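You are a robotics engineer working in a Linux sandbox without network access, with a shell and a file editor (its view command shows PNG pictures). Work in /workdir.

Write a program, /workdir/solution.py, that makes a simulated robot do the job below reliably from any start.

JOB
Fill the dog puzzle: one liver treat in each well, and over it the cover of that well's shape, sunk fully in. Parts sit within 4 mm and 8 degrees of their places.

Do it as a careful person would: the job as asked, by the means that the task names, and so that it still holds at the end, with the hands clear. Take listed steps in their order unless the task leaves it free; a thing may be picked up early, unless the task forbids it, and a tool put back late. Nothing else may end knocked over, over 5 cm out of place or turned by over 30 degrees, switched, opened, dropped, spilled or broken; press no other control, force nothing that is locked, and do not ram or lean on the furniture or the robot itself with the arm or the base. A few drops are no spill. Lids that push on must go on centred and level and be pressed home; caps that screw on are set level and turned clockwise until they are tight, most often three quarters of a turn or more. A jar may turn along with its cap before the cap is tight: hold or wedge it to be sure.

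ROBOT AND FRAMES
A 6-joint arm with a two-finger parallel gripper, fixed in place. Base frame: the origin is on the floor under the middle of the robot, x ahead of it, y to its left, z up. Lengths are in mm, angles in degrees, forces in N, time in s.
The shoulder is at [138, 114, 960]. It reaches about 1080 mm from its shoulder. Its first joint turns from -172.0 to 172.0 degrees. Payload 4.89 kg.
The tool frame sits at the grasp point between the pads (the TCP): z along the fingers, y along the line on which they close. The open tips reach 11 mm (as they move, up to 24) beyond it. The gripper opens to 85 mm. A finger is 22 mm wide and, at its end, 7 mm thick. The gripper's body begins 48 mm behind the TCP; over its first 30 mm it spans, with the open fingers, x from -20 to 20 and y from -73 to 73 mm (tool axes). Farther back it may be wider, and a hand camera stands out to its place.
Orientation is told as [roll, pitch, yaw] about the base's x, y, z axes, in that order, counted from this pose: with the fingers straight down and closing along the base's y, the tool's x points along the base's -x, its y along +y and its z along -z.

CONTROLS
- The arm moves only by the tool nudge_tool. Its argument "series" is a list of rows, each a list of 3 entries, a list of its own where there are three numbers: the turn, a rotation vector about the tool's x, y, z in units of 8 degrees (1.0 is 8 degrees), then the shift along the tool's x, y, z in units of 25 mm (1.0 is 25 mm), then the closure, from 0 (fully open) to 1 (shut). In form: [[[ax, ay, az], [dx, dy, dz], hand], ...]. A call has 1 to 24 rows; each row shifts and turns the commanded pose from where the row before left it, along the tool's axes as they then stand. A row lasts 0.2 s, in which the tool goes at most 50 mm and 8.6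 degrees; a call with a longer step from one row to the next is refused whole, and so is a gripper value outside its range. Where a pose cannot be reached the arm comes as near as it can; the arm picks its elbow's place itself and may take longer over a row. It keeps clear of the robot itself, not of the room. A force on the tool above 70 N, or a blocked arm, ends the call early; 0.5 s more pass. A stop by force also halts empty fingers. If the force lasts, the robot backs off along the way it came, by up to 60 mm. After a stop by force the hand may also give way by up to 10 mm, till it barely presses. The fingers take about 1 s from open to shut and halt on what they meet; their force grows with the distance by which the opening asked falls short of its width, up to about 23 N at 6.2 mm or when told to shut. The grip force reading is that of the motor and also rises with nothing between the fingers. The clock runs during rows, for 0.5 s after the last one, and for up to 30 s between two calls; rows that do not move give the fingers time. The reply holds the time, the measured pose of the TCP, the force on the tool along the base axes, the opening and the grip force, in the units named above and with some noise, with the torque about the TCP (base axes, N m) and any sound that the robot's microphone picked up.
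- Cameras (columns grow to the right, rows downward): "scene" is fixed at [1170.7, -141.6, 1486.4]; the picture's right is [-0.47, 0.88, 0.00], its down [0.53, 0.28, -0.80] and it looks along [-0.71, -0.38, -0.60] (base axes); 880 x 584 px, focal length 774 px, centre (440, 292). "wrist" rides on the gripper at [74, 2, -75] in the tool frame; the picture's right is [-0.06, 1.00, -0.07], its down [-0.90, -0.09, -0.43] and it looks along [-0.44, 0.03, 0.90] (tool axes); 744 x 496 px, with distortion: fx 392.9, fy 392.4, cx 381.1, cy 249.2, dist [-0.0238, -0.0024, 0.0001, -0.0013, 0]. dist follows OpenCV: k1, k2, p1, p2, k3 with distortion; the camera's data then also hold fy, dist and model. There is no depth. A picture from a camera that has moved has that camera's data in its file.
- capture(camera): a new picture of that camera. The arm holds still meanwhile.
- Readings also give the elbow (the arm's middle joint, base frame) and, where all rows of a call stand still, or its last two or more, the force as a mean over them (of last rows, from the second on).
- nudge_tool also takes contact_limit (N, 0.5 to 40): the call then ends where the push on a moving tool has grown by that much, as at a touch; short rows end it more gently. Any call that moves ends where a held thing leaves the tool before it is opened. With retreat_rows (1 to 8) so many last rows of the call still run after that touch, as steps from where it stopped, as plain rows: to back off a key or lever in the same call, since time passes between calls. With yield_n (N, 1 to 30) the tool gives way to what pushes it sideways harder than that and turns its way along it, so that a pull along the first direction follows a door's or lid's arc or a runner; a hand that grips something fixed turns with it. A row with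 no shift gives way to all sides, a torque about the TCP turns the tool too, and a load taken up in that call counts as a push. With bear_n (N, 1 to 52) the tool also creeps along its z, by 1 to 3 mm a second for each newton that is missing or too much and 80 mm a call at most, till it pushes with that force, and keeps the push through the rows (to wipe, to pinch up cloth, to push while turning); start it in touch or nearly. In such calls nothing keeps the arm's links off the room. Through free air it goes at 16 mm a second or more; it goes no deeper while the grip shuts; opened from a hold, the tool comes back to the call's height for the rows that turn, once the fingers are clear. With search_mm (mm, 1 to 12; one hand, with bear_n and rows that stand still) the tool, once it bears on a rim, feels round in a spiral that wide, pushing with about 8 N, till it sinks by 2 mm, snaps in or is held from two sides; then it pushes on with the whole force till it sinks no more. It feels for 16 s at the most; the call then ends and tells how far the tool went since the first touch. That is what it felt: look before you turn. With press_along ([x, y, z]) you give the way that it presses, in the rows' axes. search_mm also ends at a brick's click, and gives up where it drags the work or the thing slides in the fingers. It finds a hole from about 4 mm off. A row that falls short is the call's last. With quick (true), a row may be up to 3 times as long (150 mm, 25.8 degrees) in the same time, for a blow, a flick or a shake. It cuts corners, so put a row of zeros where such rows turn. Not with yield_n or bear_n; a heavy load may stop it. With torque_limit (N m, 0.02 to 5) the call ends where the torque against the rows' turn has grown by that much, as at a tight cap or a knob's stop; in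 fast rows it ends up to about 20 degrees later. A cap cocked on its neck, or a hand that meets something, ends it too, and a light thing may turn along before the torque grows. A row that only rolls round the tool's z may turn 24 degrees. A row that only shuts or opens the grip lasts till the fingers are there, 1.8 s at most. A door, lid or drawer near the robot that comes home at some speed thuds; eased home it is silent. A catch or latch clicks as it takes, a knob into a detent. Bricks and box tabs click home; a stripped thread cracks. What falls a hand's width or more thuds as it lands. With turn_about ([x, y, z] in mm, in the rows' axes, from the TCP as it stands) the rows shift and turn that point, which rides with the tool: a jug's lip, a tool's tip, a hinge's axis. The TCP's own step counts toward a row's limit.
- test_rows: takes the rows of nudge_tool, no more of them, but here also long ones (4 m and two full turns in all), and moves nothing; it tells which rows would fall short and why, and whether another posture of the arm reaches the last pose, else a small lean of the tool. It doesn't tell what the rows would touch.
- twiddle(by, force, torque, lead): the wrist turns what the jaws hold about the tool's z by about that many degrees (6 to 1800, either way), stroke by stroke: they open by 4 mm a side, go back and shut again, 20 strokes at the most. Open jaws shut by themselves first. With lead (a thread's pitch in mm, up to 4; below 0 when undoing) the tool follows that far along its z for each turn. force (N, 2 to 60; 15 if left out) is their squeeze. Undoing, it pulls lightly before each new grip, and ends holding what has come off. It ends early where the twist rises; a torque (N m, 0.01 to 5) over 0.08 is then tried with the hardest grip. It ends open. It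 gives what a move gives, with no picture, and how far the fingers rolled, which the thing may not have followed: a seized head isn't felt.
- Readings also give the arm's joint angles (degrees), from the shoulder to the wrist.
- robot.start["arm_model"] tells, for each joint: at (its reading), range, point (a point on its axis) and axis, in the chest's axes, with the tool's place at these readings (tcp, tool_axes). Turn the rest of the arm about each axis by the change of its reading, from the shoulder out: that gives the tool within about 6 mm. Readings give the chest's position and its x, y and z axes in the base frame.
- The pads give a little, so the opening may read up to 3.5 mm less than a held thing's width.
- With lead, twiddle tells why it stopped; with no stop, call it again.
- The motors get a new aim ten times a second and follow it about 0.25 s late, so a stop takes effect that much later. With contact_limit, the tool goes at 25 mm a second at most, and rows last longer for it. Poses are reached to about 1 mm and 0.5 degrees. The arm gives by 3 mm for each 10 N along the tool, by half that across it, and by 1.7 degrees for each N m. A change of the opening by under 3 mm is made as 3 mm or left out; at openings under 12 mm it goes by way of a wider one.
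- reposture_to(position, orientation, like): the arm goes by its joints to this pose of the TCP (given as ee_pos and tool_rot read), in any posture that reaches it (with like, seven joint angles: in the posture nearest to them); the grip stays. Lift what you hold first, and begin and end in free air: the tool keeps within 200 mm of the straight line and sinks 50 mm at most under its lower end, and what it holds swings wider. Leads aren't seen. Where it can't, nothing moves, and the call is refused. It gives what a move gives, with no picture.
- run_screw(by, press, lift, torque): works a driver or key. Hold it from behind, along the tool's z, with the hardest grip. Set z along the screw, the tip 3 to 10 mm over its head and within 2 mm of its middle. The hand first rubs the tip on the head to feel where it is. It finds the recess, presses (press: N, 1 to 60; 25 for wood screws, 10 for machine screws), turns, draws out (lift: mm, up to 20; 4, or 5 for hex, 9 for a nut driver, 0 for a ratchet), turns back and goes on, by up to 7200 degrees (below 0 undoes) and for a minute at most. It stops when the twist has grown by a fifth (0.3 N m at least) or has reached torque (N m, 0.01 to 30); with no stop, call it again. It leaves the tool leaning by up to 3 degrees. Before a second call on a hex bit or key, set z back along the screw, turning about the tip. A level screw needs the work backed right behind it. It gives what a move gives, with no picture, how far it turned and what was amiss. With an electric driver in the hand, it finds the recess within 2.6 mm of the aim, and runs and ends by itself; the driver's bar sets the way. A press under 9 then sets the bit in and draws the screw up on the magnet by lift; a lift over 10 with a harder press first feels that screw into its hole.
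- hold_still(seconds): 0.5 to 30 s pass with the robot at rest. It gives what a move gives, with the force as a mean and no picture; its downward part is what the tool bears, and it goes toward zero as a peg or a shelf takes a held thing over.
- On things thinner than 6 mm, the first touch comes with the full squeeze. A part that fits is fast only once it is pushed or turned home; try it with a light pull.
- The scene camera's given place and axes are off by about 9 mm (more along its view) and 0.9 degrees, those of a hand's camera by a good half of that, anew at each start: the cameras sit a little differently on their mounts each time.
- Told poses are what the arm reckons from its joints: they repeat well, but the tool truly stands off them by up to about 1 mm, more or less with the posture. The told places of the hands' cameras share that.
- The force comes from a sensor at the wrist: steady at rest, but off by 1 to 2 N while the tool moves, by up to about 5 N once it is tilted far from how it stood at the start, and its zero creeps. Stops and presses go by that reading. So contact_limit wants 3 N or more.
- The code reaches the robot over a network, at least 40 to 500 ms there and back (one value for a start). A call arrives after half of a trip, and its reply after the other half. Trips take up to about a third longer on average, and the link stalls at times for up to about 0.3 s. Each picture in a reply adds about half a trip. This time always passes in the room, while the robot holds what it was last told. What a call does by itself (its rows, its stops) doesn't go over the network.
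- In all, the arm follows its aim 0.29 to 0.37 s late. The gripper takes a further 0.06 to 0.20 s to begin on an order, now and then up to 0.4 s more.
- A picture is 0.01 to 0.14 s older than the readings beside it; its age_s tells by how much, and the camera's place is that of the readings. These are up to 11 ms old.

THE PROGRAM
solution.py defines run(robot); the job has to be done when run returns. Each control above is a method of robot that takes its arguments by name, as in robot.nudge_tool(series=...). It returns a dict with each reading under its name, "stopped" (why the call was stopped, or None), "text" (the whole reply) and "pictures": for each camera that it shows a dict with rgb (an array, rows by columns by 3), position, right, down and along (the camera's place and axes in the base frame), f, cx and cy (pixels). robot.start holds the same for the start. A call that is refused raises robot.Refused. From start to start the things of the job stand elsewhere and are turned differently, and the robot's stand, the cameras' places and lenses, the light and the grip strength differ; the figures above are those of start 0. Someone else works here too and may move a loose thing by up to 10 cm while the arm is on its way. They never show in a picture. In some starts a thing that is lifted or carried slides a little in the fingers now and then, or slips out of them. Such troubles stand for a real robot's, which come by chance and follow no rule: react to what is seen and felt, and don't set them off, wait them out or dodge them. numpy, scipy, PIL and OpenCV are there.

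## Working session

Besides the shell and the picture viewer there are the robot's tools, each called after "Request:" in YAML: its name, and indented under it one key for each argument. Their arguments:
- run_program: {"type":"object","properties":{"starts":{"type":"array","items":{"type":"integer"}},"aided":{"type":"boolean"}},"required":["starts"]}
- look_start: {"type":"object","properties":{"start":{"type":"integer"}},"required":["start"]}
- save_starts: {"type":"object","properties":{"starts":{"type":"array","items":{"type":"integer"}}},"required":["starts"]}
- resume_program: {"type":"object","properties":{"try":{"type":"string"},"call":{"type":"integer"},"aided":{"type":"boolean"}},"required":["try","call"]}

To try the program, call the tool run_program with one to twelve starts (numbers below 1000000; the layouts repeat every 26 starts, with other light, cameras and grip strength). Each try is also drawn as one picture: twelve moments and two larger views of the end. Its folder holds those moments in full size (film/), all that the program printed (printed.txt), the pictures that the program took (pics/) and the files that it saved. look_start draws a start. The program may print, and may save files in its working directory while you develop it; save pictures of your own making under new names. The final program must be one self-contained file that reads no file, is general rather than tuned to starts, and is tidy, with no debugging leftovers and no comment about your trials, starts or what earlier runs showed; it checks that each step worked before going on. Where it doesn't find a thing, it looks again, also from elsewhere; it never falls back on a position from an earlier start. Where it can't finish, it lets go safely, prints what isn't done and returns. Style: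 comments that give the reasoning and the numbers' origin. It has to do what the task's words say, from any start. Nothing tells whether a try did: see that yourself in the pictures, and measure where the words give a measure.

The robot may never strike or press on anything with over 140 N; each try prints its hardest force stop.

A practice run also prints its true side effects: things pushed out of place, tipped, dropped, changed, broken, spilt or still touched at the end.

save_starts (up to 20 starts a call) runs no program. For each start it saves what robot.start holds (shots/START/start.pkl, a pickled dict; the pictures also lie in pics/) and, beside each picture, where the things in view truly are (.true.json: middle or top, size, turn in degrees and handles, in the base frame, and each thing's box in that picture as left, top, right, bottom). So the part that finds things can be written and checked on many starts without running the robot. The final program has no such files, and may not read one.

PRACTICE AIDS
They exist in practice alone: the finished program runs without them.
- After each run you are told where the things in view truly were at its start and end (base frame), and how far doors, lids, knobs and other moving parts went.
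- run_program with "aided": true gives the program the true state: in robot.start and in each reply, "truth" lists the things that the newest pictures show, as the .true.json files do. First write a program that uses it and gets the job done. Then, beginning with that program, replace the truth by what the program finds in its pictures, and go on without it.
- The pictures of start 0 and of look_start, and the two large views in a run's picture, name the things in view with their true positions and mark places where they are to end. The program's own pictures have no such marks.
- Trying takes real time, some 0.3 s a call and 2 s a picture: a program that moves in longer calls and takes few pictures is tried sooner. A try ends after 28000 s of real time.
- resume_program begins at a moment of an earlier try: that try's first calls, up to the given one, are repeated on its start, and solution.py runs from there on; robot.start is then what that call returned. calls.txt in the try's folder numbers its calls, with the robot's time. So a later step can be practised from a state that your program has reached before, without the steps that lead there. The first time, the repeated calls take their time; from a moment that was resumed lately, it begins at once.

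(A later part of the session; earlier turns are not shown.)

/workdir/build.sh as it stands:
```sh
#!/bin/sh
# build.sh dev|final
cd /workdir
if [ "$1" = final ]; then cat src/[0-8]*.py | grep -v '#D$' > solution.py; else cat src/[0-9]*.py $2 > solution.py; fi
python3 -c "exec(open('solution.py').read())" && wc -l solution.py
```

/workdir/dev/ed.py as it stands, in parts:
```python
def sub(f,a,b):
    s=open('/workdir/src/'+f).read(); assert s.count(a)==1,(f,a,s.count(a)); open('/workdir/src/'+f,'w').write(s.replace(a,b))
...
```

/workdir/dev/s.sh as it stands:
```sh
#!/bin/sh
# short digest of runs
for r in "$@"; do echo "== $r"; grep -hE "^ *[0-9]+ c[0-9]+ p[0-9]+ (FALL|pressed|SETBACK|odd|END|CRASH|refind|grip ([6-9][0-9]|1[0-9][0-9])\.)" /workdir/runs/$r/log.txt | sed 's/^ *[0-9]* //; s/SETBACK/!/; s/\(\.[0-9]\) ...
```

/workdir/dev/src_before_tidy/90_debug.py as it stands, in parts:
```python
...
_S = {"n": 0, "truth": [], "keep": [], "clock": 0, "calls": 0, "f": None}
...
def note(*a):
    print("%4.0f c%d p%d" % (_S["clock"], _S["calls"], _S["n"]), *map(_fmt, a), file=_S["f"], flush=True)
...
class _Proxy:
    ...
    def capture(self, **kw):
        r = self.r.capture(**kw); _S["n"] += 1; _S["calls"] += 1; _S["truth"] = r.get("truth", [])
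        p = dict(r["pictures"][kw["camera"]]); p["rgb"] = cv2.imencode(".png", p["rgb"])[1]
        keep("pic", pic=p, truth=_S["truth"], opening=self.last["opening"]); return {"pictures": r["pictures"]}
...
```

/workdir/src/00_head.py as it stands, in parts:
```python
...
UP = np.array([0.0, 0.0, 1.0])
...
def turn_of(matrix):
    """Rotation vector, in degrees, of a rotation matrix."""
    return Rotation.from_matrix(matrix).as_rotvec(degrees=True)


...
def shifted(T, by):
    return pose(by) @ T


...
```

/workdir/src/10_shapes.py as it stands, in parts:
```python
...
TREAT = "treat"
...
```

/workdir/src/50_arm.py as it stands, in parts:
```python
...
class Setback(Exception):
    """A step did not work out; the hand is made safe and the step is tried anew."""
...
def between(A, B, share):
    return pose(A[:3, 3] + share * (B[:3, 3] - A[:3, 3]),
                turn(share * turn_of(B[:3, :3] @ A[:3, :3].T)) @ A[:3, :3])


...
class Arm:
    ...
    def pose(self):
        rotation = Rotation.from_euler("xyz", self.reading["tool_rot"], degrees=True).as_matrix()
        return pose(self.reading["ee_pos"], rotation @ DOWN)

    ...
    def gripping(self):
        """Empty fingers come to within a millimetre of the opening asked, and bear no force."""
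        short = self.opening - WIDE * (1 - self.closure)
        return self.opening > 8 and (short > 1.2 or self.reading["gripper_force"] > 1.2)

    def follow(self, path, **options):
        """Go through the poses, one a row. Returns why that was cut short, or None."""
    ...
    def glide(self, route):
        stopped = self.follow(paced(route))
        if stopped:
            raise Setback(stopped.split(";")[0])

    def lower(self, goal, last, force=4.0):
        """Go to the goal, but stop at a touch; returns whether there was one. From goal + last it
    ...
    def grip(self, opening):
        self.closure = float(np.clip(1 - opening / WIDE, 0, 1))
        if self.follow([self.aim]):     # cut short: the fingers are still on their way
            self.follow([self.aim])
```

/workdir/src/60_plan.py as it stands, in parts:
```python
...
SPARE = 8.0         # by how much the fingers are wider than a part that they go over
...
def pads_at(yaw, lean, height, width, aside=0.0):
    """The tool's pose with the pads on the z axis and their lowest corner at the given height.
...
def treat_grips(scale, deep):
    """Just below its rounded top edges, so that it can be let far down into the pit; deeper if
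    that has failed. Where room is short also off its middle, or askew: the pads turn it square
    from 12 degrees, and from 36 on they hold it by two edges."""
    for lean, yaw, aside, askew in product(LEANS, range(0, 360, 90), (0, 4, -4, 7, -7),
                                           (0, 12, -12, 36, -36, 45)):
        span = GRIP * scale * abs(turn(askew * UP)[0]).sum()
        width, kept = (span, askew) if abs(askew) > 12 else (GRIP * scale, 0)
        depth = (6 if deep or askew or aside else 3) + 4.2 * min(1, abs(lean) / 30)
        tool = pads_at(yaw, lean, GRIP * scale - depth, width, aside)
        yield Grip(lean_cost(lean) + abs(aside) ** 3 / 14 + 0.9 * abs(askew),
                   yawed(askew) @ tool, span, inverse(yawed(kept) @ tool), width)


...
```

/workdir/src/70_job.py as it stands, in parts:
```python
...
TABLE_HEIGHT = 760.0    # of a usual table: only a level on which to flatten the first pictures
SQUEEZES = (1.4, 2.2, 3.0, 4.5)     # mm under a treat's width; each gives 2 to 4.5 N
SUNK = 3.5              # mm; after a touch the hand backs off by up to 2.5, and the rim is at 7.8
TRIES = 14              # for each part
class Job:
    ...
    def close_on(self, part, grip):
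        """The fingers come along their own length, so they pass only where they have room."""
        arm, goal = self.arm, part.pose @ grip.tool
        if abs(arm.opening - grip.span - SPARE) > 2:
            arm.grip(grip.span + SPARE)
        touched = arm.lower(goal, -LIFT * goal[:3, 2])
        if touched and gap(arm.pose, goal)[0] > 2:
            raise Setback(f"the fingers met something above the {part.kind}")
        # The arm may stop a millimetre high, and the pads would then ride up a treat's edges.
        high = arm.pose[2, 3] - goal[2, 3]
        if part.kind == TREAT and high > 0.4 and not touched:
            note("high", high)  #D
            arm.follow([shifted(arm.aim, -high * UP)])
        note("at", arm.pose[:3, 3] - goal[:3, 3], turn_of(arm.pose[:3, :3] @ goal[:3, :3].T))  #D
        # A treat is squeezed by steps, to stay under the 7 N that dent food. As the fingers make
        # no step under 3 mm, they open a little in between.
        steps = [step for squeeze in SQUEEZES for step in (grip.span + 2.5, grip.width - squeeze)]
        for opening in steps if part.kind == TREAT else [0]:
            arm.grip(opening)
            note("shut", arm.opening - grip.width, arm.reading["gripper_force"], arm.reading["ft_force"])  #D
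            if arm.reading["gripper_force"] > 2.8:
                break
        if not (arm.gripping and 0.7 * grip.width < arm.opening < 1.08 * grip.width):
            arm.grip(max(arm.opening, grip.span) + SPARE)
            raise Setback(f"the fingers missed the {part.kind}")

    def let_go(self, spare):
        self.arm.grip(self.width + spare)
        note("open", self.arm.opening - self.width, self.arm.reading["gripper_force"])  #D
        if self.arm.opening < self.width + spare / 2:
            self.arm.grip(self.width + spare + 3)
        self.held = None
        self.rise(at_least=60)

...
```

Request:
run_program:
  starts: [2030,2040,1020,2028,111,62]
  aided: true

```text
start 2030: the program ran to its end; ended at 573 s after 314 calls; force stops 0; side effects: none; picture: runs/039_start2030/film.png
truly, at the start (base frame, mm): dog puzzle middle [564.0, -558.0, 782.0], turned -179.0 degrees; liver treat middle [632.0, -402.0, 774.0], turned 27.0 degrees; liver treat middle [775.0, -528.0, 774.0], turned -24.0 degrees; liver treat middle [445.0, -437.0, 774.0], turned -48.0 degrees; liver treat middle [502.0, -421.0, 774.0], turned 4.0 degrees; liver treat middle [551.0, -454.0, 774.0], turned 44.0 degrees; liver treat middle [586.0, -403.0, 774.0], turned -23.0 degrees; bone cover middle [269.0, -475.0, 774.0], turned 43.0 degrees; heart cover middle [817.0, -455.0, 768.0], turned -47.0 degrees; house cover middle [398.0, -691.0, 780.0], turned -151.0 degrees; square cover middle [841.0, -590.0, 768.0], turned -102.0 degrees; round cover middle [300.0, -612.0, 774.0], turned -39.0 degrees; hexagon cover middle [704.0, -316.0, 768.0], turned -26.0 degrees
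truly, at the end (base frame, mm): dog puzzle middle [564.0, -558.0, 782.0], turned -179.0 degrees; liver treat middle [632.0, -402.0, 774.0], turned 28.0 degrees; liver treat middle [775.0, -528.0, 774.0], turned -25.0 degrees; liver treat middle [445.0, -437.0, 774.0], turned -48.0 degrees; liver treat middle [502.0, -421.0, 774.0], turned 4.0 degrees; liver treat middle [551.0, -454.0, 774.0], turned 44.0 degrees; liver treat middle [586.0, -403.0, 774.0], turned -23.0 degrees; bone cover middle [269.0, -475.0, 774.0], turned 43.0 degrees; heart cover middle [817.0, -455.0, 768.0], turned -47.0 degrees; house cover middle [398.0, -691.0, 780.0], turned -151.0 degrees; square cover middle [841.0, -590.0, 768.0], turned -102.0 degrees; round cover middle [299.0, -612.0, 774.0], turned -40.0 degrees; hexagon cover middle [704.0, -316.0, 768.0], turned -26.0 degrees; treat board middle [556.0, -533.0, 760.0], turned -170.0 degrees; glass water bottle middle [965.0, -536.0, 895.0], turned -94.0 degrees; orange half middle [159.0, -652.0, 781.0], turned -27.0 degrees
truly, parts that move: wire bail turns from 0 (shut) to 115 (open) degrees: 0 at the start, 0 to 0 on the way, 0 at the end

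start 2040: the program ran to its end; ended at 620 s after 311 calls; force stops 0; side effects: none; picture: runs/039_start2040/film.png
truly, at the start (base frame, mm): dog puzzle middle [465.0, -685.0, 796.0], turned 173.0 degrees; liver treat middle [731.0, -553.0, 776.0], turned -150.0 degrees; liver treat middle [477.0, -521.0, 776.0], turned -174.0 degrees; liver treat middle [479.0, -587.0, 788.0], turned 96.0 degrees; liver treat middle [433.0, -572.0, 788.0], turned -177.0 degrees; liver treat middle [417.0, -513.0, 776.0], turned -106.0 degrees; liver treat middle [337.0, -513.0, 776.0], turned -55.0 degrees; bone cover middle [243.0, -502.0, 790.0], turned -107.0 degrees; heart cover middle [738.0, -679.0, 782.0], turned -154.0 degrees; house cover middle [322.0, -824.0, 782.0], turned -68.0 degrees; square cover middle [698.0, -792.0, 795.0], turned 95.0 degrees; round cover middle [276.0, -626.0, 795.0], turned 86.0 degrees; hexagon cover middle [663.0, -522.0, 782.0], turned -150.0 degrees; orange half middle [24.0, -653.0, 794.0], turned -84.0 degrees; cup of rice middle [-135.0, -677.0, 794.0], turned -107.0 degrees; orange half middle [90.0, -646.0, 794.0], turned -84.0 degrees
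truly, at the end (base frame, mm): dog puzzle middle [465.0, -685.0, 796.0], turned 173.0 degrees; liver treat middle [731.0, -553.0, 776.0], turned -150.0 degrees; liver treat middle [495.0, -452.0, 776.0], turned 77.0 degrees; liver treat middle [480.0, -587.0, 788.0], turned 97.0 degrees; liver treat middle [433.0, -572.0, 788.0], turned -177.0 degrees; liver treat middle [417.0, -513.0, 776.0], turned -106.0 degrees; liver treat middle [338.0, -512.0, 776.0], turned -55.0 degrees; bone cover middle [243.0, -501.0, 790.0], turned -107.0 degrees; heart cover middle [738.0, -679.0, 782.0], turned -154.0 degrees; house cover middle [322.0, -824.0, 782.0], turned -68.0 degrees; square cover middle [698.0, -792.0, 795.0], turned 95.0 degrees; round cover middle [277.0, -627.0, 795.0], turned 84.0 degrees; hexagon cover middle [663.0, -522.0, 782.0], turned -150.0 degrees; treat board middle [461.0, -665.0, 774.0], turned 174.0 degrees; orange half middle [90.0, -646.0, 794.0], turned -84.0 degrees; fruit plate middle [59.0, -669.0, 778.0], turned -84.0 degrees

start 1020: the program ran to its end; ended at 546 s after 309 calls; force stops 0; side effects: none; picture: runs/039_start1020/film.png
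truly, at the start (base frame, mm): dog puzzle middle [537.0, -650.0, 785.0], turned -162.0 degrees; liver treat middle [651.0, -484.0, 775.0], turned 61.0 degrees; liver treat middle [347.0, -662.0, 775.0], turned 177.0 degrees; liver treat middle [527.0, -469.0, 763.0], turned -122.0 degrees; liver treat middle [543.0, -533.0, 775.0], turned -149.0 degrees; liver treat middle [392.0, -493.0, 763.0], turned -179.0 degrees; liver treat middle [542.0, -492.0, 775.0], turned 126.0 degrees; bone cover middle [300.0, -490.0, 776.0], turned 175.0 degrees; heart cover middle [787.0, -574.0, 783.0], turned 146.0 degrees; house cover middle [323.0, -715.0, 783.0], turned 34.0 degrees; square cover middle [815.0, -657.0, 779.0], turned 133.0 degrees; round cover middle [280.0, -655.0, 777.0], turned 161.0 degrees; hexagon cover middle [738.0, -444.0, 779.0], turned 81.0 degrees
truly, at the end (base frame, mm): dog puzzle middle [537.0, -650.0, 785.0], turned -162.0 degrees; liver treat middle [652.0, -485.0, 775.0], turned 60.0 degrees; liver treat middle [346.0, -662.0, 775.0], turned 177.0 degrees; liver treat middle [527.0, -469.0, 763.0], turned -122.0 degrees; liver treat middle [543.0, -533.0, 775.0], turned -149.0 degrees; liver treat middle [393.0, -493.0, 763.0], turned -179.0 degrees; liver treat middle [542.0, -491.0, 775.0], turned 127.0 degrees; bone cover middle [300.0, -487.0, 771.0], turned 179.0 degrees; heart cover middle [787.0, -574.0, 783.0], turned 146.0 degrees; house cover middle [323.0, -715.0, 783.0], turned 34.0 degrees; square cover middle [816.0, -657.0, 779.0], turned 133.0 degrees; round cover middle [280.0, -655.0, 777.0], turned 163.0 degrees; hexagon cover middle [737.0, -443.0, 779.0], turned 80.0 degrees; treat board middle [546.0, -617.0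, 761.0], turned -172.0 degrees; orange half middle [160.0, -684.0, 780.0], turned -57.0 degrees; fruit plate middle [143.0, -717.0, 765.0], turned -58.0 degrees
truly, parts that move: wire bail turns from 0 (shut) to 115 (open) degrees: 0 at the start, 0 to 0 on the way, 0 at the end

start 2028: the program ran to its end; ended at 575 s after 311 calls; force stops 0; side effects: none; picture: runs/039_start2028/film.png
truly, at the start (base frame, mm): dog puzzle middle [459.0, -620.0, 791.0], turned -176.0 degrees; liver treat middle [733.0, -516.0, 770.0], turned 49.0 degrees; liver treat middle [402.0, -485.0, 782.0], turned -93.0 degrees; liver treat middle [659.0, -642.0, 782.0], turned -118.0 degrees; liver treat middle [506.0, -432.0, 770.0], turned -144.0 degrees; liver treat middle [210.0, -562.0, 770.0], turned -70.0 degrees; liver treat middle [381.0, -510.0, 782.0], turned -36.0 degrees; bone cover middle [279.0, -395.0, 777.0], turned 47.0 degrees; heart cover middle [643.0, -405.0, 777.0], turned 94.0 degrees; house cover middle [462.0, -753.0, 777.0], turned -176.0 degrees; square cover middle [695.0, -730.0, 785.0], turned 96.0 degrees; round cover middle [247.0, -631.0, 790.0], turned -27.0 degrees; hexagon cover middle [727.0, -447.0, 777.0], turned 24.0 degrees; orange half middle [59.0, -599.0, 787.0], turned -108.0 degrees; cup of rice middle [-124.0, -622.0, 787.0], turned -112.0 degrees; orange half middle [73.0, -663.0, 787.0], turned -108.0 degrees
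truly, at the end (base frame, mm): dog puzzle middle [459.0, -620.0, 791.0], turned -176.0 degrees; liver treat middle [733.0, -516.0, 770.0], turned 49.0 degrees; liver treat middle [659.0, -642.0, 782.0], turned -117.0 degrees; liver treat middle [506.0, -432.0, 770.0], turned -154.0 degrees; bone cover middle [279.0, -395.0, 777.0], turned 47.0 degrees; heart cover middle [643.0, -406.0, 777.0], turned 96.0 degrees; house cover middle [462.0, -753.0, 777.0], turned -176.0 degrees; square cover middle [695.0, -731.0, 785.0], turned 98.0 degrees; round cover middle [247.0, -631.0, 790.0], turned -27.0 degrees; hexagon cover middle [727.0, -447.0, 777.0], turned 24.0 degrees; glass water bottle middle [853.0, -706.0, 925.0], turned -106.0 degrees; treat board middle [467.0, -585.0, 767.0], turned 180.0 degrees; wire bail middle [853.0, -706.0, 1082.0], turned to 0.0 degrees (shut 0.0, open 115.0); bottle stopper middle [853.0, -706.0, 1087.0], turned -106.0 degrees; pine cone middle [991.0, -751.0, 800.0], turned -84.0 degrees; cut glass bowl middle [1018.0, -763.0, 815.0], turned -84.0 degrees
truly, parts that move: wire bail turns from 0 (shut) to 115 (open) degrees: 0 at the start, 0 to 0 on the way, 0 at the end

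start 111: the program ran to its end; ended at 568 s after 311 calls; force stops 0; side effects: none; picture: runs/039_start111/film.png
truly, at the start (base frame, mm): dog puzzle middle [565.0, -552.0, 788.0], turned -174.0 degrees; liver treat middle [805.0, -513.0, 780.0], turned 95.0 degrees; liver treat middle [434.0, -461.0, 780.0], turned 22.0 degrees; liver treat middle [553.0, -419.0, 780.0], turned -97.0 degrees; liver treat middle [494.0, -396.0, 767.0], turned 176.0 degrees; liver treat middle [386.0, -606.0, 780.0], turned -95.0 degrees; liver treat middle [334.0, -574.0, 780.0], turned 160.0 degrees; bone cover middle [368.0, -405.0, 782.0], turned 150.0 degrees; heart cover middle [796.0, -434.0, 786.0], turned 20.0 degrees; house cover middle [478.0, -713.0, 774.0], turned -118.0 degrees; square cover middle [782.0, -655.0, 786.0], turned -74.0 degrees; round cover middle [396.0, -537.0, 786.0], turned -158.0 degrees; hexagon cover middle [766.0, -346.0, 774.0], turned 85.0 degrees; orange half middle [185.0, -616.0, 786.0], turned -61.0 degrees; orange half middle [129.0, -582.0, 786.0], turned -61.0 degrees; orange half middle [186.0, -550.0, 786.0], turned -61.0 degrees
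truly, at the end (base frame, mm): dog puzzle middle [565.0, -552.0, 788.0], turned -174.0 degrees; liver treat middle [805.0, -513.0, 780.0], turned 96.0 degrees; liver treat middle [434.0, -461.0, 780.0], turned 22.0 degrees; liver treat middle [553.0, -419.0, 780.0], turned -97.0 degrees; liver treat middle [494.0, -396.0, 767.0], turned 175.0 degrees; liver treat middle [387.0, -605.0, 780.0], turned -95.0 degrees; liver treat middle [358.0, -513.0, 780.0], turned 118.0 degrees; bone cover middle [368.0, -404.0, 781.0], turned 150.0 degrees; heart cover middle [796.0, -434.0, 786.0], turned 18.0 degrees; house cover middle [478.0, -713.0, 774.0], turned -118.0 degrees; square cover middle [782.0, -655.0, 786.0], turned -74.0 degrees; round cover middle [396.0, -537.0, 786.0], turned -158.0 degrees; hexagon cover middle [766.0, -346.0, 774.0], turned 85.0 degrees; treat board middle [576.0, -540.0, 766.0], turned -178.0 degrees; orange half middle [186.0, -550.0, 786.0], turned -61.0 degrees; orange half middle [185.0, -616.0, 786.0], turned -61.0 degrees
truly, parts that move: wire bail turns from 0 (shut) to 115 (open) degrees: 0 at the start, 0 to 0 on the way, 0 at the end

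start 62: the program ran to its end; ended at 525 s after 313 calls; force stops 0; side effects: none; picture: runs/039_start62/film.png
truly, at the start (base frame, mm): dog puzzle middle [589.0, -512.0, 779.0], turned 177.0 degrees; liver treat middle [847.0, -333.0, 759.0], turned 133.0 degrees; liver treat middle [630.0, -380.0, 771.0], turned 180.0 degrees; liver treat middle [611.0, -408.0, 771.0], turned 79.0 degrees; liver treat middle [558.0, -387.0, 771.0], turned -2.0 degrees; liver treat middle [508.0, -357.0, 759.0], turned 169.0 degrees; liver treat middle [477.0, -406.0, 771.0], turned -106.0 degrees; bone cover middle [383.0, -445.0, 777.0], turned 170.0 degrees; heart cover middle [826.0, -457.0, 777.0], turned 103.0 degrees; house cover middle [416.0, -606.0, 777.0], turned -176.0 degrees; square cover middle [866.0, -564.0, 772.0], turned 146.0 degrees; round cover middle [431.0, -511.0, 777.0], turned -98.0 degrees; hexagon cover middle [710.0, -313.0, 772.0], turned 91.0 degrees
truly, at the end (base frame, mm): dog puzzle middle [589.0, -512.0, 779.0], turned 177.0 degrees; liver treat middle [847.0, -333.0, 759.0], turned 132.0 degrees; liver treat middle [630.0, -380.0, 771.0], turned 179.0 degrees; liver treat middle [612.0, -408.0, 771.0], turned 79.0 degrees; liver treat middle [558.0, -387.0, 771.0], turned -1.0 degrees; liver treat middle [508.0, -357.0, 759.0], turned 169.0 degrees; liver treat middle [432.0, -453.0, 771.0], turned -104.0 degrees; heart cover middle [825.0, -456.0, 777.0], turned 103.0 degrees; house cover middle [416.0, -606.0, 777.0], turned -176.0 degrees; square cover middle [866.0, -564.0, 772.0], turned 148.0 degrees; round cover middle [431.0, -511.0, 777.0], turned -98.0 degrees; hexagon cover middle [710.0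, -312.0, 772.0], turned 91.0 degrees; treat board middle [599.0, -492.0, 757.0], turned -166.0 degrees; orange half middle [251.0, -563.0, 778.0], turned -44.0 degrees; orange half middle [269.0, -628.0, 778.0], turned -44.0 degrees; fruit plate middle [241.0, -600.0, 762.0], turned -44.0 degrees
truly, parts that move: wire bail turns from 0 (shut) to 115 (open) degrees: 0 at the start, 0 to 0 on the way, 0 at the end
```

```bash
cd /workdir && for r in runs/039_*; do echo $r; grep -hE " (X|CRASH) " $r/log.txt | sed 's/.* X //' | tr '\n' ' '; echo; done
```

```text
runs/039_start1020
empty 36.20 17.21 ro1.1:3,1,3(-0.3) ro1.3:4,5,4(-0.3) ro1.5:4,S4,4(-0.3) ro1.7:S45,S45,S33(-0.3) ro1.8:S44,S44,S17(-0.3) ro1.9:18,16,16(-0.3) ro2.0:18,17,17(-0.3) ro2.1:17,17,17(-0.3) ro2.2:17,17,17(-0.3) tr2.3:6,11,6,10,6,11,7,10(-0.8) tr2.2:6,6,9,6,9,6,6,5(-0.8) tr2.1:6,4,4,5,4,4,4,4(-1.1) tr2.0:S8,0,0,0,0,0,0,0(-2.1) tr1.9:5,6,6,5,S3,4,S0,0(-2.1) tr1.8:5,5,4,4,4,4,5,5(-0.3) 
runs/039_start111
empty 34.20 15.57 he1.1:1,2,1(-0.4) he1.3:3,4,4(-0.4) he1.5:S3,4,S29(-0.4) he1.7:42,41,42(-0.4) he1.8:42,42,42(-0.4) he1.9:42,42,42(-0.4) he2.0:42,42,42(-0.4) he2.1:20,20,20(-0.4) he2.2:20,20,19(-0.4) tr2.3:6,5,7,5,5,6,6,8(-0.9) tr2.2:0,1,0,0,0,0,0,0(-2.0) tr2.1:5,5,5,7,5,4,5,4(-0.4) tr2.0:4,4,4,4,4,4,4,5(-0.4) tr1.9:4,4,5,4,4,4,4,4(-0.4) tr1.8:4,5,4,4,4,4,4,4(-0.4) 
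runs/039_start2028
empty 28.30 17.15 he1.1:3,4,1(-0.3) he1.3:3,4,4(-0.3) he1.5:S4,S28,4(-0.3) he1.7:39,39,39(-0.3) he1.8:17,17,17(-0.3) he1.9:17,17,18(-0.3) he2.0:17,19,17(-0.3) he2.1:19,17,17(-0.3) he2.2:19,17,17(-0.3) tr2.3:5,7,5,5,5,5,5,5(-0.8) tr2.2:4,5,4,5,5,5,4,5(-0.8) tr2.1:4,4,5,4,4,5,4,5(-0.8) tr2.0:4,4,3,4,4,4,4,4(-0.3) tr1.9:3,4,4,4,4,4,4,4(-0.3) tr1.8:4,4,4,4,4,4,4,4(-0.3) 
runs/039_start2030
empty 19.50 15.02 ro1.1:2,2,2(-0.1) ro1.3:2,2,2(-0.1) ro1.5:18,18,17(-0.1) ro1.7:18,17,18(-0.1) ro1.8:17,17,18(-0.1) ro1.9:18,18,18(-0.1) ro2.0:18,18,18(-0.1) ro2.1:18,18,18(-0.1) ro2.2:18,18,18(-0.1) tr2.3:4,5,5,5,5,5,5,5(-0.5) tr2.2:6,6,6,6,6,6,6,6(-0.5) tr2.1:6,6,6,6,5,6,6,6(-0.5) tr2.0:6,6,6,6,6,6,6,6(-0.5) tr1.9:5,6,6,5,6,6,6,6(-0.5) tr1.8:3,6,5,6,6,5,5,5(-0.5) 
runs/039_start2040
empty 30.10 15.31 ro1.1:4,4,4(-0.1) ro1.3:4,S3,4(-0.1) ro1.5:38,38,38(-0.1) ro1.7:19,17,17(-0.1) ro1.8:17,18,38(-0.1) ro1.9:19,20,20(-0.1) ro2.0:20,19,18(-0.1) ro2.1:20,19,19(-0.1) ro2.2:20,19,20(-0.1) tr2.3:5,5,7,5,7,4,7,5(-0.5) tr2.2:4,5,5,7,5,5,5,7(-0.5) tr2.1:0,0,0,0,0,0,0,0(-2.1) tr2.0:5,4,4,S0,0,0,0,0(-2.1) tr1.9:6,4,4,4,4,4,4,4(-0.5) tr1.8:4,4,4,4,4,4,4,4(-0.5) 
runs/039_start62
empty 35.60 15.24 he1.1:3,4,4(-0.1) he1.3:5,5,5(-0.1) he1.5:S3,S5,S4(-0.1) he1.7:S6,S44,S4(-0.1) he1.8:44,44,44(-0.4) he1.9:44,44,44(-0.4) he2.0:21,20,20(-0.4) he2.1:21,21,21(-0.4) he2.2:22,22,22(-0.4) tr2.3:6,6,6,6,8,6,9,6(-0.4) tr2.2:0,0,0,0,0,0,0,0(-1.9) tr2.1:5,5,5,S2,4,4,4,4(-1.3) tr2.0:6,5,4,5,4,5,4,5(-0.4) tr1.9:5,4,4,5,4,4,4,4(-0.4) tr1.8:4,4,4,4,4,4,5,4(-0.4) 
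```

```bash
cd /workdir && cat > dev/x_peek.py <<'E'

def keep(*a, **k): pass
def _run(robot):
    arm = Arm(robot); robot.capture(camera='scene'); T = list(_S['truth'])
    def go(G): 
        A = arm.aim; arm.glide(lambda s: between(A, G, s))
    for name in ('hexagon', 'round'):
        t = [t for t in T if t['name'] == name + ' cover'][0]
        G = pose(np.array(t['centre']) - 14.4 * UP) @ pads_at(0, 0, 15, 15.3)
        arm.grip(26); go(shifted(G, 60 * UP)); arm.lower(G, 18 * UP); arm.grip(0); go(shifted(G, 70 * UP))
        go(shifted(G, np.array([20, 0, 110])))
        robot.capture(camera='wrist')
        note('X', name, t['centre'], [(u['centre'], u['tilt'], u['yaw']) for u in _S['truth'] if u['name'] == 'liver treat'])
        go(shifted(G, 30 * UP)); arm.lower(G, 18 * UP); arm.grip(26); go(shifted(G, 60 * UP))
E
./build.sh dev dev/x_peek.py; tail -2 runs/037_start2040/calls.txt
```

```text
1918 solution.py
304 710.2 s capture
305 716.2 s nudge_tool
```

Request:
resume_program:
  try: "037_start2040"
  call: 305
  aided: true

```text
start 2040: the program ran to its end; ended at 769 s after 23 calls; force stops 0; side effects: none; picture: runs/040_start2040/film.png
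truly, at the start (base frame, mm): dog puzzle middle [465.0, -685.0, 796.0], turned 173.0 degrees; liver treat middle [731.0, -553.0, 776.0], turned -150.0 degrees; liver treat middle [477.0, -521.0, 776.0], turned -174.0 degrees; liver treat middle [479.0, -587.0, 788.0], turned 96.0 degrees; liver treat middle [433.0, -572.0, 788.0], turned -177.0 degrees; liver treat middle [417.0, -513.0, 776.0], turned -106.0 degrees; liver treat middle [337.0, -513.0, 776.0], turned -55.0 degrees; bone cover middle [243.0, -502.0, 790.0], turned -107.0 degrees; heart cover middle [738.0, -679.0, 782.0], turned -154.0 degrees; house cover middle [322.0, -824.0, 782.0], turned -68.0 degrees; square cover middle [698.0, -792.0, 795.0], turned 95.0 degrees; round cover middle [276.0, -626.0, 795.0], turned 86.0 degrees; hexagon cover middle [663.0, -522.0, 782.0], turned -150.0 degrees; orange half middle [24.0, -653.0, 794.0], turned -84.0 degrees; cup of rice middle [-135.0, -677.0, 794.0], turned -107.0 degrees; orange half middle [90.0, -646.0, 794.0], turned -84.0 degrees
truly, at the end (base frame, mm): dog puzzle middle [465.0, -685.0, 796.0], turned 173.0 degrees; bone cover middle [533.0, -729.0, 819.0], turned -7.0 degrees; heart cover middle [462.0, -718.0, 819.0], turned 172.0 degrees; house cover middle [390.0, -714.0, 819.0], turned 173.0 degrees; square cover middle [541.0, -659.0, 819.0], turned 84.0 degrees; round cover middle [471.0, -650.0, 819.0], turned 106.0 degrees; hexagon cover middle [400.0, -640.0, 819.0], turned 173.0 degrees; treat board middle [461.0, -665.0, 774.0], turned 174.0 degrees; glass water bottle middle [796.0, -803.0, 921.0], turned -111.0 degrees; bottle stopper middle [796.0, -803.0, 1073.0], turned -111.0 degrees; orange half middle [90.0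, -646.0, 794.0], turned -84.0 degrees; orange half middle [63.0, -707.0, 794.0], turned -84.0 degrees; fruit plate middle [59.0, -669.0, 778.0], turned -84.0 degrees
```

```bash
cd /workdir && cat runs/040_*/log.txt | cut -c1-250
```

```text
 734 c8 p2 X hexagon [399.00 -640.00 819.00] [[[400.00 -640.00 793.00] 0 -7.00]]
 758 c19 p3 X round [471.00 -649.00 819.00] [[[471.00 -651.00 793.00] 0 -8.00]]
 768 c23 p3 END 49.21 1.09
```

```bash
cd /workdir && python3 - <<'E'
exec(open('dev/ed.py').read())
sub('70_job.py',"""SQUEEZES = (1.4, 2.2, 3.0, 4.5)     # mm under a treat's width; each gives 2 to 4.5 N
""","")
s=open('src/70_job.py').read()
a=s.index("        # The arm may stop a millimetre high"); b=s.index("    def let_go")
s=s[:a]+'''        # The arm may stop a millimetre high, which would leave the pads too little of a treat.
        high = arm.pose[2, 3] - goal[2, 3]
        if part.kind == TREAT and high > 0.4 and not touched:
            note("high", high)  #D
            arm.follow([shifted(arm.aim, -high * UP)])
        note("at", arm.pose[:3, 3] - goal[:3, 3], turn_of(arm.pose[:3, :3] @ goal[:3, :3].T))  #D
        if part.kind == TREAT:
            arm.pinch(grip.width, grip.span)
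        else:
            arm.grip(0)
            note("shut", arm.opening - grip.width, arm.reading["gripper_force"], arm.reading["ft_force"])  #D
        if not (arm.gripping and 0.7 * grip.width < arm.opening < 1.08 * grip.width):
            arm.grip(max(arm.opening, grip.span) + SPARE)
            raise Setback(f"the fingers missed the {part.kind}")

'''+s[b:]
open('src/70_job.py','w').write(s)
s=open('src/50_arm.py').read()
s=s.replace('''(short > 1.2 or self.reading["gripper_force"] > 1.2)''','''(short > 1.2 or self.reading["gripper_force"] > 0.6)''')
s+='''
    def pinch(self, width, span):
        """Hold food with 1.5 to 4 N, well under the 7 N that dent it. The jaws may drive on with
        20 N once they are a millimetre short, so no step asks for much less than they reached
        before. They make no step under 3 mm, and therefore open in between."""
        asked = width - 1.0         # the pads take up 0.3 of this
        for _ in range(8):
            self.grip(span + 3)
            note("shut", self.opening - width, self.reading["gripper_force"], self.reading["ft_force"])  #D
            self.grip(asked)
            note("shut", self.opening - width, self.reading["gripper_force"], self.reading["ft_force"])  #D
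            if self.reading["gripper_force"] >= 1.5:
                return
            asked = min(asked - 0.04, self.opening - 0.6)
'''
open('src/50_arm.py','w').write(s)
sub('60_plan.py',"(6 if deep or askew or aside else 3) + 4.2 *","(6 if deep or askew or aside else 3.3) + 4 *")
E
cat > dev/g.sh <<'E'
#!/bin/sh
# treat closings: opening/force of each closing step
for r in "$@"; do echo "$r $(awk '$4=="part"{k=$5} $4=="grip"&&k=="treat"{printf "| ";n=0} $4=="shut"&&k=="treat"{if(n++%2)printf "%.1f/%.1f ",$5,$6} $4=="STOP"&&/left the/{printf "S "}' /workdir/runs/$r/log.txt)"; done
E
chmod +x dev/g.sh; ./build.sh dev
```

```text
1914 solution.py
```

Request:
run_program:
  starts: [2028,1016,1018,1020,2030,111]
  aided: true

```text
start 2028: the program ran to its end; ended at 687 s after 292 calls; force stops 0; side effects: none; picture: runs/041_start2028/film.png
truly, at the start (base frame, mm): dog puzzle middle [459.0, -620.0, 791.0], turned -176.0 degrees; liver treat middle [733.0, -516.0, 770.0], turned 49.0 degrees; liver treat middle [402.0, -485.0, 782.0], turned -93.0 degrees; liver treat middle [659.0, -642.0, 782.0], turned -118.0 degrees; liver treat middle [506.0, -432.0, 770.0], turned -144.0 degrees; liver treat middle [210.0, -562.0, 770.0], turned -70.0 degrees; liver treat middle [381.0, -510.0, 782.0], turned -36.0 degrees; bone cover middle [279.0, -395.0, 777.0], turned 47.0 degrees; heart cover middle [643.0, -405.0, 777.0], turned 94.0 degrees; house cover middle [462.0, -753.0, 777.0], turned -176.0 degrees; square cover middle [695.0, -730.0, 785.0], turned 96.0 degrees; round cover middle [247.0, -631.0, 790.0], turned -27.0 degrees; hexagon cover middle [727.0, -447.0, 777.0], turned 24.0 degrees; orange half middle [59.0,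 -599.0, 787.0], turned -108.0 degrees; cup of rice middle [-124.0, -622.0, 787.0], turned -112.0 degrees; orange half middle [73.0, -663.0, 787.0], turned -108.0 degrees
truly, at the end (base frame, mm): dog puzzle middle [459.0, -620.0, 791.0], turned -176.0 degrees; bone cover middle [542.0, -655.0, 816.0], turned 3.0 degrees; heart cover middle [462.0, -657.0, 816.0], turned -176.0 degrees; house cover middle [381.0, -669.0, 816.0], turned -176.0 degrees; square cover middle [537.0, -575.0, 816.0], turned 94.0 degrees; round cover middle [456.0, -580.0, 816.0], turned -3.0 degrees; hexagon cover middle [377.0, -586.0, 816.0], turned 3.0 degrees; orange half middle [59.0, -599.0, 787.0], turned -108.0 degrees; cup of rice middle [-124.0, -622.0, 787.0], turned -112.0 degrees; orange half middle [73.0, -663.0, 787.0], turned -108.0 degrees; orange half middle [121.0, -619.0, 787.0], turned -108.0 degrees; fruit plate middle [85.0, -627.0, 771.0], turned -108.0 degrees; cream jug middle [-211.0, -790.0, 834.0], turned 110.0 degrees; walnut middle [-277.0, -616.0, 785.0], turned 90.0 degrees; nut bowl middle [-302.0, -616.0, 783.0], turned -120.0 degrees; walnut middle [-314.0, -595.0, 785.0], turned -150.0 degrees
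truly, parts that move: wire bail turns from 0 (shut) to 115 (open) degrees: 0 at the start, 0 to 0 on the way, 0 at the end
Setback: the well can't be reached with this grip.
Done: each well holds a treat and is closed by its cover.

start 1016: the program ran to its end; ended at 559 s after 292 calls; force stops 0; side effects: none; picture: runs/041_start1016/film.png
truly, at the start (base frame, mm): dog puzzle middle [564.0, -559.0, 782.0], turned -179.0 degrees; liver treat middle [632.0, -402.0, 774.0], turned 27.0 degrees; liver treat middle [775.0, -528.0, 774.0], turned -24.0 degrees; liver treat middle [445.0, -437.0, 774.0], turned -48.0 degrees; liver treat middle [502.0, -421.0, 774.0], turned 4.0 degrees; liver treat middle [551.0, -454.0, 774.0], turned 44.0 degrees; liver treat middle [586.0, -403.0, 774.0], turned -23.0 degrees; bone cover middle [269.0, -475.0, 774.0], turned 43.0 degrees; heart cover middle [817.0, -455.0, 768.0], turned -47.0 degrees; house cover middle [398.0, -691.0, 780.0], turned -151.0 degrees; square cover middle [841.0, -590.0, 768.0], turned -102.0 degrees; round cover middle [300.0, -612.0, 774.0], turned -39.0 degrees; hexagon cover middle [703.0, -316.0, 768.0], turned -26.0 degrees; orange half middle [123.0, -594.0, 781.0], turned -27.0 degrees; orange half middle [159.0, -652.0, 781.0], turned -27.0 degrees; fruit plate middle [124.0, -633.0, 765.0], turned -27.0 degrees
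truly, at the end (base frame, mm): dog puzzle middle [564.0, -559.0, 782.0], turned -179.0 degrees; bone cover middle [635.0, -592.0, 804.0], turned 2.0 degrees; heart cover middle [565.0, -592.0, 804.0], turned -179.0 degrees; house cover middle [495.0, -598.0, 804.0], turned -178.0 degrees; square cover middle [633.0, -523.0, 804.0], turned -88.0 degrees; round cover middle [563.0, -523.0, 804.0], turned -16.0 degrees; hexagon cover middle [493.0, -526.0, 804.0], turned 1.0 degrees; orange half middle [123.0, -594.0, 781.0], turned -27.0 degrees; orange half middle [159.0, -652.0, 781.0], turned -27.0 degrees; fruit plate middle [124.0, -633.0, 765.0], turned -27.0 degrees; treat board middle [556.0, -533.0, 760.0], turned -170.0 degrees; orange half middle [91.0, -654.0, 781.0], turned -28.0 degrees
truly, parts that move: wire bail turns from 0 (shut) to 115 (open) degrees: 0 at the start, 0 to 0 on the way, 0 at the end
Setback: stopped in row 5: the held thing left the tool.
Setback: the fingers missed the hexagon.
Done: each well holds a treat and is closed by its cover.

start 1018: the program ran to its end; ended at 535 s after 280 calls; force stops 0; side effects: none; picture: runs/041_start1018/film.png
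truly, at the start (base frame, mm): dog puzzle middle [401.0, -790.0, 790.0], turned 176.0 degrees; liver treat middle [628.0, -794.0, 781.0], turned -54.0 degrees; liver treat middle [480.0, -626.0, 781.0], turned -10.0 degrees; liver treat middle [461.0, -674.0, 781.0], turned 89.0 degrees; liver treat middle [324.0, -609.0, 781.0], turned -65.0 degrees; liver treat middle [269.0, -573.0, 769.0], turned 169.0 degrees; liver treat middle [415.0, -623.0, 781.0], turned -15.0 degrees; bone cover middle [206.0, -585.0, 788.0], turned 18.0 degrees; heart cover middle [211.0, -702.0, 788.0], turned 35.0 degrees; house cover middle [166.0, -795.0, 788.0], turned 165.0 degrees; square cover middle [624.0, -733.0, 788.0], turned -86.0 degrees; round cover middle [620.0, -866.0, 788.0], turned -149.0 degrees; hexagon cover middle [608.0, -586.0, 776.0], turned 26.0 degrees; orange half middle [-10.0, -689.0, 788.0], turned -141.0 degrees; orange half middle [33.0, -743.0, 788.0], turned -141.0 degrees; fruit plate middle [-4.0, -729.0, 771.0], turned -141.0 degrees
truly, at the end (base frame, mm): dog puzzle middle [401.0, -790.0, 790.0], turned 176.0 degrees; bone cover middle [478.0, -836.0, 815.0], turned -4.0 degrees; heart cover middle [399.0, -827.0, 815.0], turned 177.0 degrees; house cover middle [319.0, -828.0, 815.0], turned 176.0 degrees; square cover middle [484.0, -756.0, 815.0], turned -93.0 degrees; round cover middle [404.0, -752.0, 815.0], turned -168.0 degrees; hexagon cover middle [324.0, -746.0, 815.0], turned -4.0 degrees; orange half middle [-10.0, -689.0, 788.0], turned -141.0 degrees; orange half middle [33.0, -743.0, 788.0], turned -141.0 degrees; fruit plate middle [-4.0, -729.0, 771.0], turned -141.0 degrees; orange half middle [-35.0, -754.0, 788.0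], turned -141.0 degrees
truly, parts that move: wire bail turns from 0 (shut) to 115 (open) degrees: 0 at the start, 0 to 0 on the way, 0 at the end
Setback: the fingers missed the treat.
Done: each well holds a treat and is closed by its cover.

start 1020: the program ran to its end; ended at 659 s after 303 calls; force stops 0; side effects: none; picture: runs/041_start1020/film.png
truly, at the start (base frame, mm): dog puzzle middle [537.0, -650.0, 785.0], turned -162.0 degrees; liver treat middle [651.0, -484.0, 775.0], turned 61.0 degrees; liver treat middle [347.0, -662.0, 775.0], turned 177.0 degrees; liver treat middle [527.0, -469.0, 763.0], turned -122.0 degrees; liver treat middle [543.0, -533.0, 775.0], turned -149.0 degrees; liver treat middle [392.0, -493.0, 763.0], turned -179.0 degrees; liver treat middle [542.0, -492.0, 775.0], turned 126.0 degrees; bone cover middle [300.0, -490.0, 776.0], turned 175.0 degrees; heart cover middle [787.0, -574.0, 783.0], turned 146.0 degrees; house cover middle [323.0, -715.0, 783.0], turned 34.0 degrees; square cover middle [815.0, -657.0, 779.0], turned 133.0 degrees; round cover middle [280.0, -655.0, 777.0], turned 161.0 degrees; hexagon cover middle [738.0, -444.0, 779.0], turned 81.0 degrees
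truly, at the end (base frame, mm): dog puzzle middle [537.0, -650.0, 785.0], turned -162.0 degrees; bone cover middle [625.0, -662.0, 810.0], turned -162.0 degrees; heart cover middle [548.0, -685.0, 810.0], turned -163.0 degrees; house cover middle [473.0, -715.0, 810.0], turned -163.0 degrees; square cover middle [602.0, -587.0, 810.0], turned 107.0 degrees; round cover middle [524.0, -611.0, 810.0], turned -170.0 degrees; hexagon cover middle [448.0, -636.0, 810.0], turned 17.0 degrees
truly, parts that move: wire bail turns from 0 (shut) to 115 (open) degrees: 0 at the start, 0 to 0 on the way, 0 at the end
Setback: the fingers missed the treat.
Setback: the well can't be reached with this grip.
Done: each well holds a treat and is closed by its cover.

start 2030: the program ran to its end; ended at 591 s after 282 calls; force stops 0; side effects: none; picture: runs/041_start2030/film.png
truly, at the start (base frame, mm): dog puzzle middle [564.0, -558.0, 782.0], turned -179.0 degrees; liver treat middle [632.0, -402.0, 774.0], turned 27.0 degrees; liver treat middle [775.0, -528.0, 774.0], turned -24.0 degrees; liver treat middle [445.0, -437.0, 774.0], turned -48.0 degrees; liver treat middle [502.0, -421.0, 774.0], turned 4.0 degrees; liver treat middle [551.0, -454.0, 774.0], turned 44.0 degrees; liver treat middle [586.0, -403.0, 774.0], turned -23.0 degrees; bone cover middle [269.0, -475.0, 774.0], turned 43.0 degrees; heart cover middle [817.0, -455.0, 768.0], turned -47.0 degrees; house cover middle [398.0, -691.0, 780.0], turned -151.0 degrees; square cover middle [841.0, -590.0, 768.0], turned -102.0 degrees; round cover middle [300.0, -612.0, 774.0], turned -39.0 degrees; hexagon cover middle [704.0, -316.0, 768.0], turned -26.0 degrees
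truly, at the end (base frame, mm): dog puzzle middle [564.0, -558.0, 782.0], turned -179.0 degrees; bone cover middle [635.0, -593.0, 804.0], turned 1.0 degrees; heart cover middle [565.0, -592.0, 804.0], turned -179.0 degrees; house cover middle [495.0, -598.0, 804.0], turned -178.0 degrees; square cover middle [634.0, -522.0, 804.0], turned -88.0 degrees; round cover middle [563.0, -524.0, 804.0], turned -10.0 degrees; hexagon cover middle [493.0, -525.0, 804.0], turned -59.0 degrees
truly, parts that move: wire bail turns from 0 (shut) to 115 (open) degrees: 0 at the start, 0 to 0 on the way, 0 at the end
Setback: the fingers missed the treat.
Done: each well holds a treat and is closed by its cover.

start 111: the program ran to its end; ended at 573 s after 254 calls; force stops 0; side effects: none; picture: runs/041_start111/film.png
truly, at the start (base frame, mm): dog puzzle middle [565.0, -552.0, 788.0], turned -174.0 degrees; liver treat middle [805.0, -513.0, 780.0], turned 95.0 degrees; liver treat middle [434.0, -461.0, 780.0], turned 22.0 degrees; liver treat middle [553.0, -419.0, 780.0], turned -97.0 degrees; liver treat middle [494.0, -396.0, 767.0], turned 176.0 degrees; liver treat middle [386.0, -606.0, 780.0], turned -95.0 degrees; liver treat middle [334.0, -574.0, 780.0], turned 160.0 degrees; bone cover middle [368.0, -405.0, 782.0], turned 150.0 degrees; heart cover middle [796.0, -434.0, 786.0], turned 20.0 degrees; house cover middle [478.0, -713.0, 774.0], turned -118.0 degrees; square cover middle [782.0, -655.0, 786.0], turned -74.0 degrees; round cover middle [396.0, -537.0, 786.0], turned -158.0 degrees; hexagon cover middle [766.0, -346.0, 774.0], turned 85.0 degrees; orange half middle [185.0, -616.0, 786.0], turned -61.0 degrees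; orange half middle [129.0, -582.0, 786.0], turned -61.0 degrees; orange half middle [186.0, -550.0, 786.0], turned -61.0 degrees
truly, at the end (base frame, mm): dog puzzle middle [564.0, -552.0, 788.0], turned -173.0 degrees; bone cover middle [641.0, -578.0, 811.0], turned -174.0 degrees; heart cover middle [568.0, -586.0, 811.0], turned -171.0 degrees; house cover middle [498.0, -601.0, 811.0], turned -173.0 degrees; square cover middle [632.0, -507.0, 811.0], turned -82.0 degrees; round cover middle [560.0, -516.0, 811.0], turned -143.0 degrees; hexagon cover middle [487.0, -525.0, 811.0], turned 66.0 degrees; orange half middle [185.0, -616.0, 786.0], turned -61.0 degrees; orange half middle [129.0, -582.0, 786.0], turned -61.0 degrees; orange half middle [186.0, -550.0, 786.0], turned -61.0 degrees; fruit plate middle [167.0, -583.0, 770.0], turned -61.0 degrees; cup of rice middle [6.0, -666.0, 785.0], turned -60.0 degrees; juice glass middle [208.0, -881.0, 814.0], turned -166.0 degrees; citrus press middle [208.0, -882.0, 866.0], turned -166.0 degrees; citrus press lever middle [237.0, -999.0, 1094.0], turned to 100.0 degrees (shut -6.0, open 100.0); walnut middle [-159.0, -636.0, 782.0], turned 44.0 degrees
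truly, parts that move: wire bail turns from 0 (shut) to 115 (open) degrees: 0 at the start, 0 to 0 on the way, 0 at the end; citrus press lever turns from -6 (shut) to 100 (open) degrees: 100 at the start, 100 to 100 on the way, 100 at the end
Done: each well holds a treat and is closed by its cover.
```

```bash
cd /workdir && R=$(ls runs | grep ^041); dev/g.sh $R; dev/s.sh $R
```

```text
041_start1016 | -0.2/2.3 | -0.2/1.1 -0.2/1.9 | -0.2/2.5 | -0.2/1.3 -0.2/2.2 | -0.2/2.6 | -0.2/1.1 -0.2/2.1 S 
041_start1018 | -0.3/2.9 | -0.8/0.1 -1.5/0.1 -2.6/0.0 -3.5/0.0 -4.7/0.0 -5.6/0.1 -6.8/0.1 -7.9/0.0 | -0.3/2.2 | -0.3/2.4 | -0.3/1.3 -0.3/1.9 | -0.3/3.0 | -0.3/1.7 
041_start1020 | -0.3/2.9 | -0.3/1.5 | -1.1/0.1 -1.1/0.0 -1.1/0.1 -1.1/0.0 -1.1/0.0 -2.4/0.0 -3.2/0.0 -3.2/0.1 | -0.3/3.2 | -0.3/1.3 -0.3/3.3 | -0.3/1.0 -0.3/3.2 | -0.3/0.9 -0.3/2.9 
041_start111 | -0.4/2.1 | -0.4/3.5 | -0.4/1.8 | -0.4/3.1 | -0.4/1.0 -0.4/2.2 | -0.4/1.5 
041_start2028 | -0.4/1.0 -0.4/3.1 | -0.4/1.4 -0.4/1.7 | -0.4/1.6 | -0.4/2.7 | -0.4/1.3 -0.4/2.2 | -0.4/0.9 -0.4/2.5 
041_start2030 | -0.1/2.1 | -1.5/0.2 -2.5/0.1 -3.4/0.0 -4.4/0.1 -5.8/0.1 -6.8/0.1 -8.1/0.0 -9.4/0.0 | -0.1/0.6 -0.1/2.2 | -0.1/2.1 | -0.1/0.7 -0.1/2.0 | -0.1/2.5 | -0.1/2.0 
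== 041_start1016
c159 p51 ! stopped in row 5: the held thing left the tool 0.00
c226 p74 ! the fingers missed the hexagon 22.80
c292 p97 END 608.87 91.21
drops 7.9:dy-0,t0 9.8:dy-0,t0 7.4:dy-6,t0 11.5:dy2,t18 7.9:dy8,t0 8.5:dy-2,t0
sinks 0.6 0.2 0.0 1.4 0.7 -0.1
== 041_start1018
c69 p21 ! the fingers missed the treat 25.30
c280 p89 END 594.83 90.96
drops 8.6:dy-0,t0 10.2:dy-0,t0 8.8:dy3,t0 10.6:dy-0,t0 8.0:dy-1,t0 8.9:dy2,t0
sinks -0.3 -0.9 0.3 0.3 -0.7 0.5
== 041_start1020
c87 p27 ! the fingers missed the treat 24.70
c193 p59 ! the well can't be reached with this grip 16.90
c303 p95 END 716.0 113.60
drops 11.9:dy14,t0 8.7:dy-1,t0 7.9:dy6,t0 8.6:dy3,t0 8.3:dy0,t0 8.5:dy0,t0
sinks 0.5 -0.3 -0.2 0.2 0.3 -0.1
== 041_start111
c177 p58 pressed {} <-1.3 -0.7 3.9 y0.0 t0.1> [1.1 3.0 6.70]
c184 p60 pressed {} <-0.8 -0.6 4.9 y0.2 t0.2> [2.8 3.3 5.60]
c185 p60 pressed {'search_mm': 3} <-0.9 -1.0 0.8 y1.1 t0.5> [2.4 -3.5 4.50]
c254 p83 END 659.91 75.58
drops 11.3:dy-0,t0 9.6:dy9,t0 8.6:dy-1,t0 7.5:dy-1,t0 7.6:dy1,t0 7.8:dy-1,t0
sinks -0.6 6.1 6.4 -0.5 -0.6 0.2 0.2
== 041_start2028
c172 p57 odd 0.53 0.31 <462.0 -738.3 773.9 y-176.8 t13.7>
c255 p86 odd 0.52 0.52 <695.2 -724.1 770.8 y6.7 t25.0>
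c261 p87 ! the well can't be reached with this grip 16.80
c292 p96 END 748.17 145.26
drops 8.5:dy10,t0 11.4:dy-9,t0 11.6:dy2,t0 8.2:dy1,t90 8.7:dy-10,t90 11.3:dy0,t0
sinks 1.0 -0.4 1.1 0.4 -0.5 -1.3
== 041_start2030
c72 p21 ! the fingers missed the treat 22.80
c282 p89 END 626.18 80.25
drops 7.8:dy-9,t0 14.3:dy-0,t0 7.3:dy1,t0 7.4:dy1,t0 7.3:dy-7,t0 9.9:dy-0,t0
sinks -1.1 0.1 -0.2 -0.6 -0.8 -0.4
```

```bash
cd /workdir && for r in 041_start1018 041_start1020 041_start2030; do echo $r $(awk '$4=="part"{k=$5} $4=="grip"&&k=="treat"{printf "(%d,%d) ",substr($7,2),$8} /missed/{printf "MISS "}' runs/$r/log.txt); done; ./build.sh final; grep -nE "note\(|keep\(|truth|#D|open\(" solution.py; awk 'length>100' solution.py | wc -l; python3 -m pyflakes solution.py 2>&1 | head; sed -n 1,30p solution.py; grep -n -A16 "def pinch" solution.py
```

```text
041_start1018 (415,-623) (479,-626) MISS (460,-674) (324,-609) (626,-793) (522,-668) (268,-573)
041_start1020 (545,-488) (348,-661) (651,-483) MISS (694,-511) (543,-532) (393,-491) (528,-468)
041_start2030 (444,-437) (631,-402) MISS (674,-436) (502,-421) (586,-403) (775,-528) (548,-451)
1844 solution.py
0
python3.13: No module named pyflakes
"""Fill the dog puzzle: a liver treat in each well, then the matching cover over it."""
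from collections import Counter, namedtuple
from functools import cached_property, lru_cache, partial
from itertools import product

import cv2
import numpy as np
from scipy.spatial.transform import Rotation

UP = np.array([0.0, 0.0, 1.0])


def turn(vector):
    """Rotation matrix of a rotation vector in degrees."""
    return Rotation.from_rotvec(vector, degrees=True).as_matrix()


def turn_of(matrix):
    """Rotation vector, in degrees, of a rotation matrix."""
    return Rotation.from_matrix(matrix).as_rotvec(degrees=True)


def unit(v):
    return v / (np.linalg.norm(v, axis=-1, keepdims=True) + 1e-12)


def angle(a, b):
    return np.degrees(np.arccos(np.clip(np.sum(unit(a) * unit(b), axis=-1), -1, 1)))


1103:    def pinch(self, width, span):
1104-        """Hold food with 1.5 to 4 N, well under the 7 N that dent it. The jaws may drive on with
1105-        20 N once they are a millimetre short, so no step asks for much less than they reached
1106-        before. They make no step under 3 mm, and therefore open in between."""
1107-        asked = width - 1.0         # the pads take up 0.3 of this
1108-        for _ in range(8):
1109-            self.grip(span + 3)
1110-            self.grip(asked)
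1111-            if self.reading["gripper_force"] >= 1.5:
1112-                return
1113-            asked = min(asked - 0.04, self.opening - 0.6)
1114-
1115-
1116-# ----------------------------------------------------------------------------------------------
1117-# Planning. Choices are weighed by a cost in which one point is about one degree of lean.
1118-# ----------------------------------------------------------------------------------------------
1119-LIFT = 18.0         # the first stretch up from a grasp, which is gone straight
```

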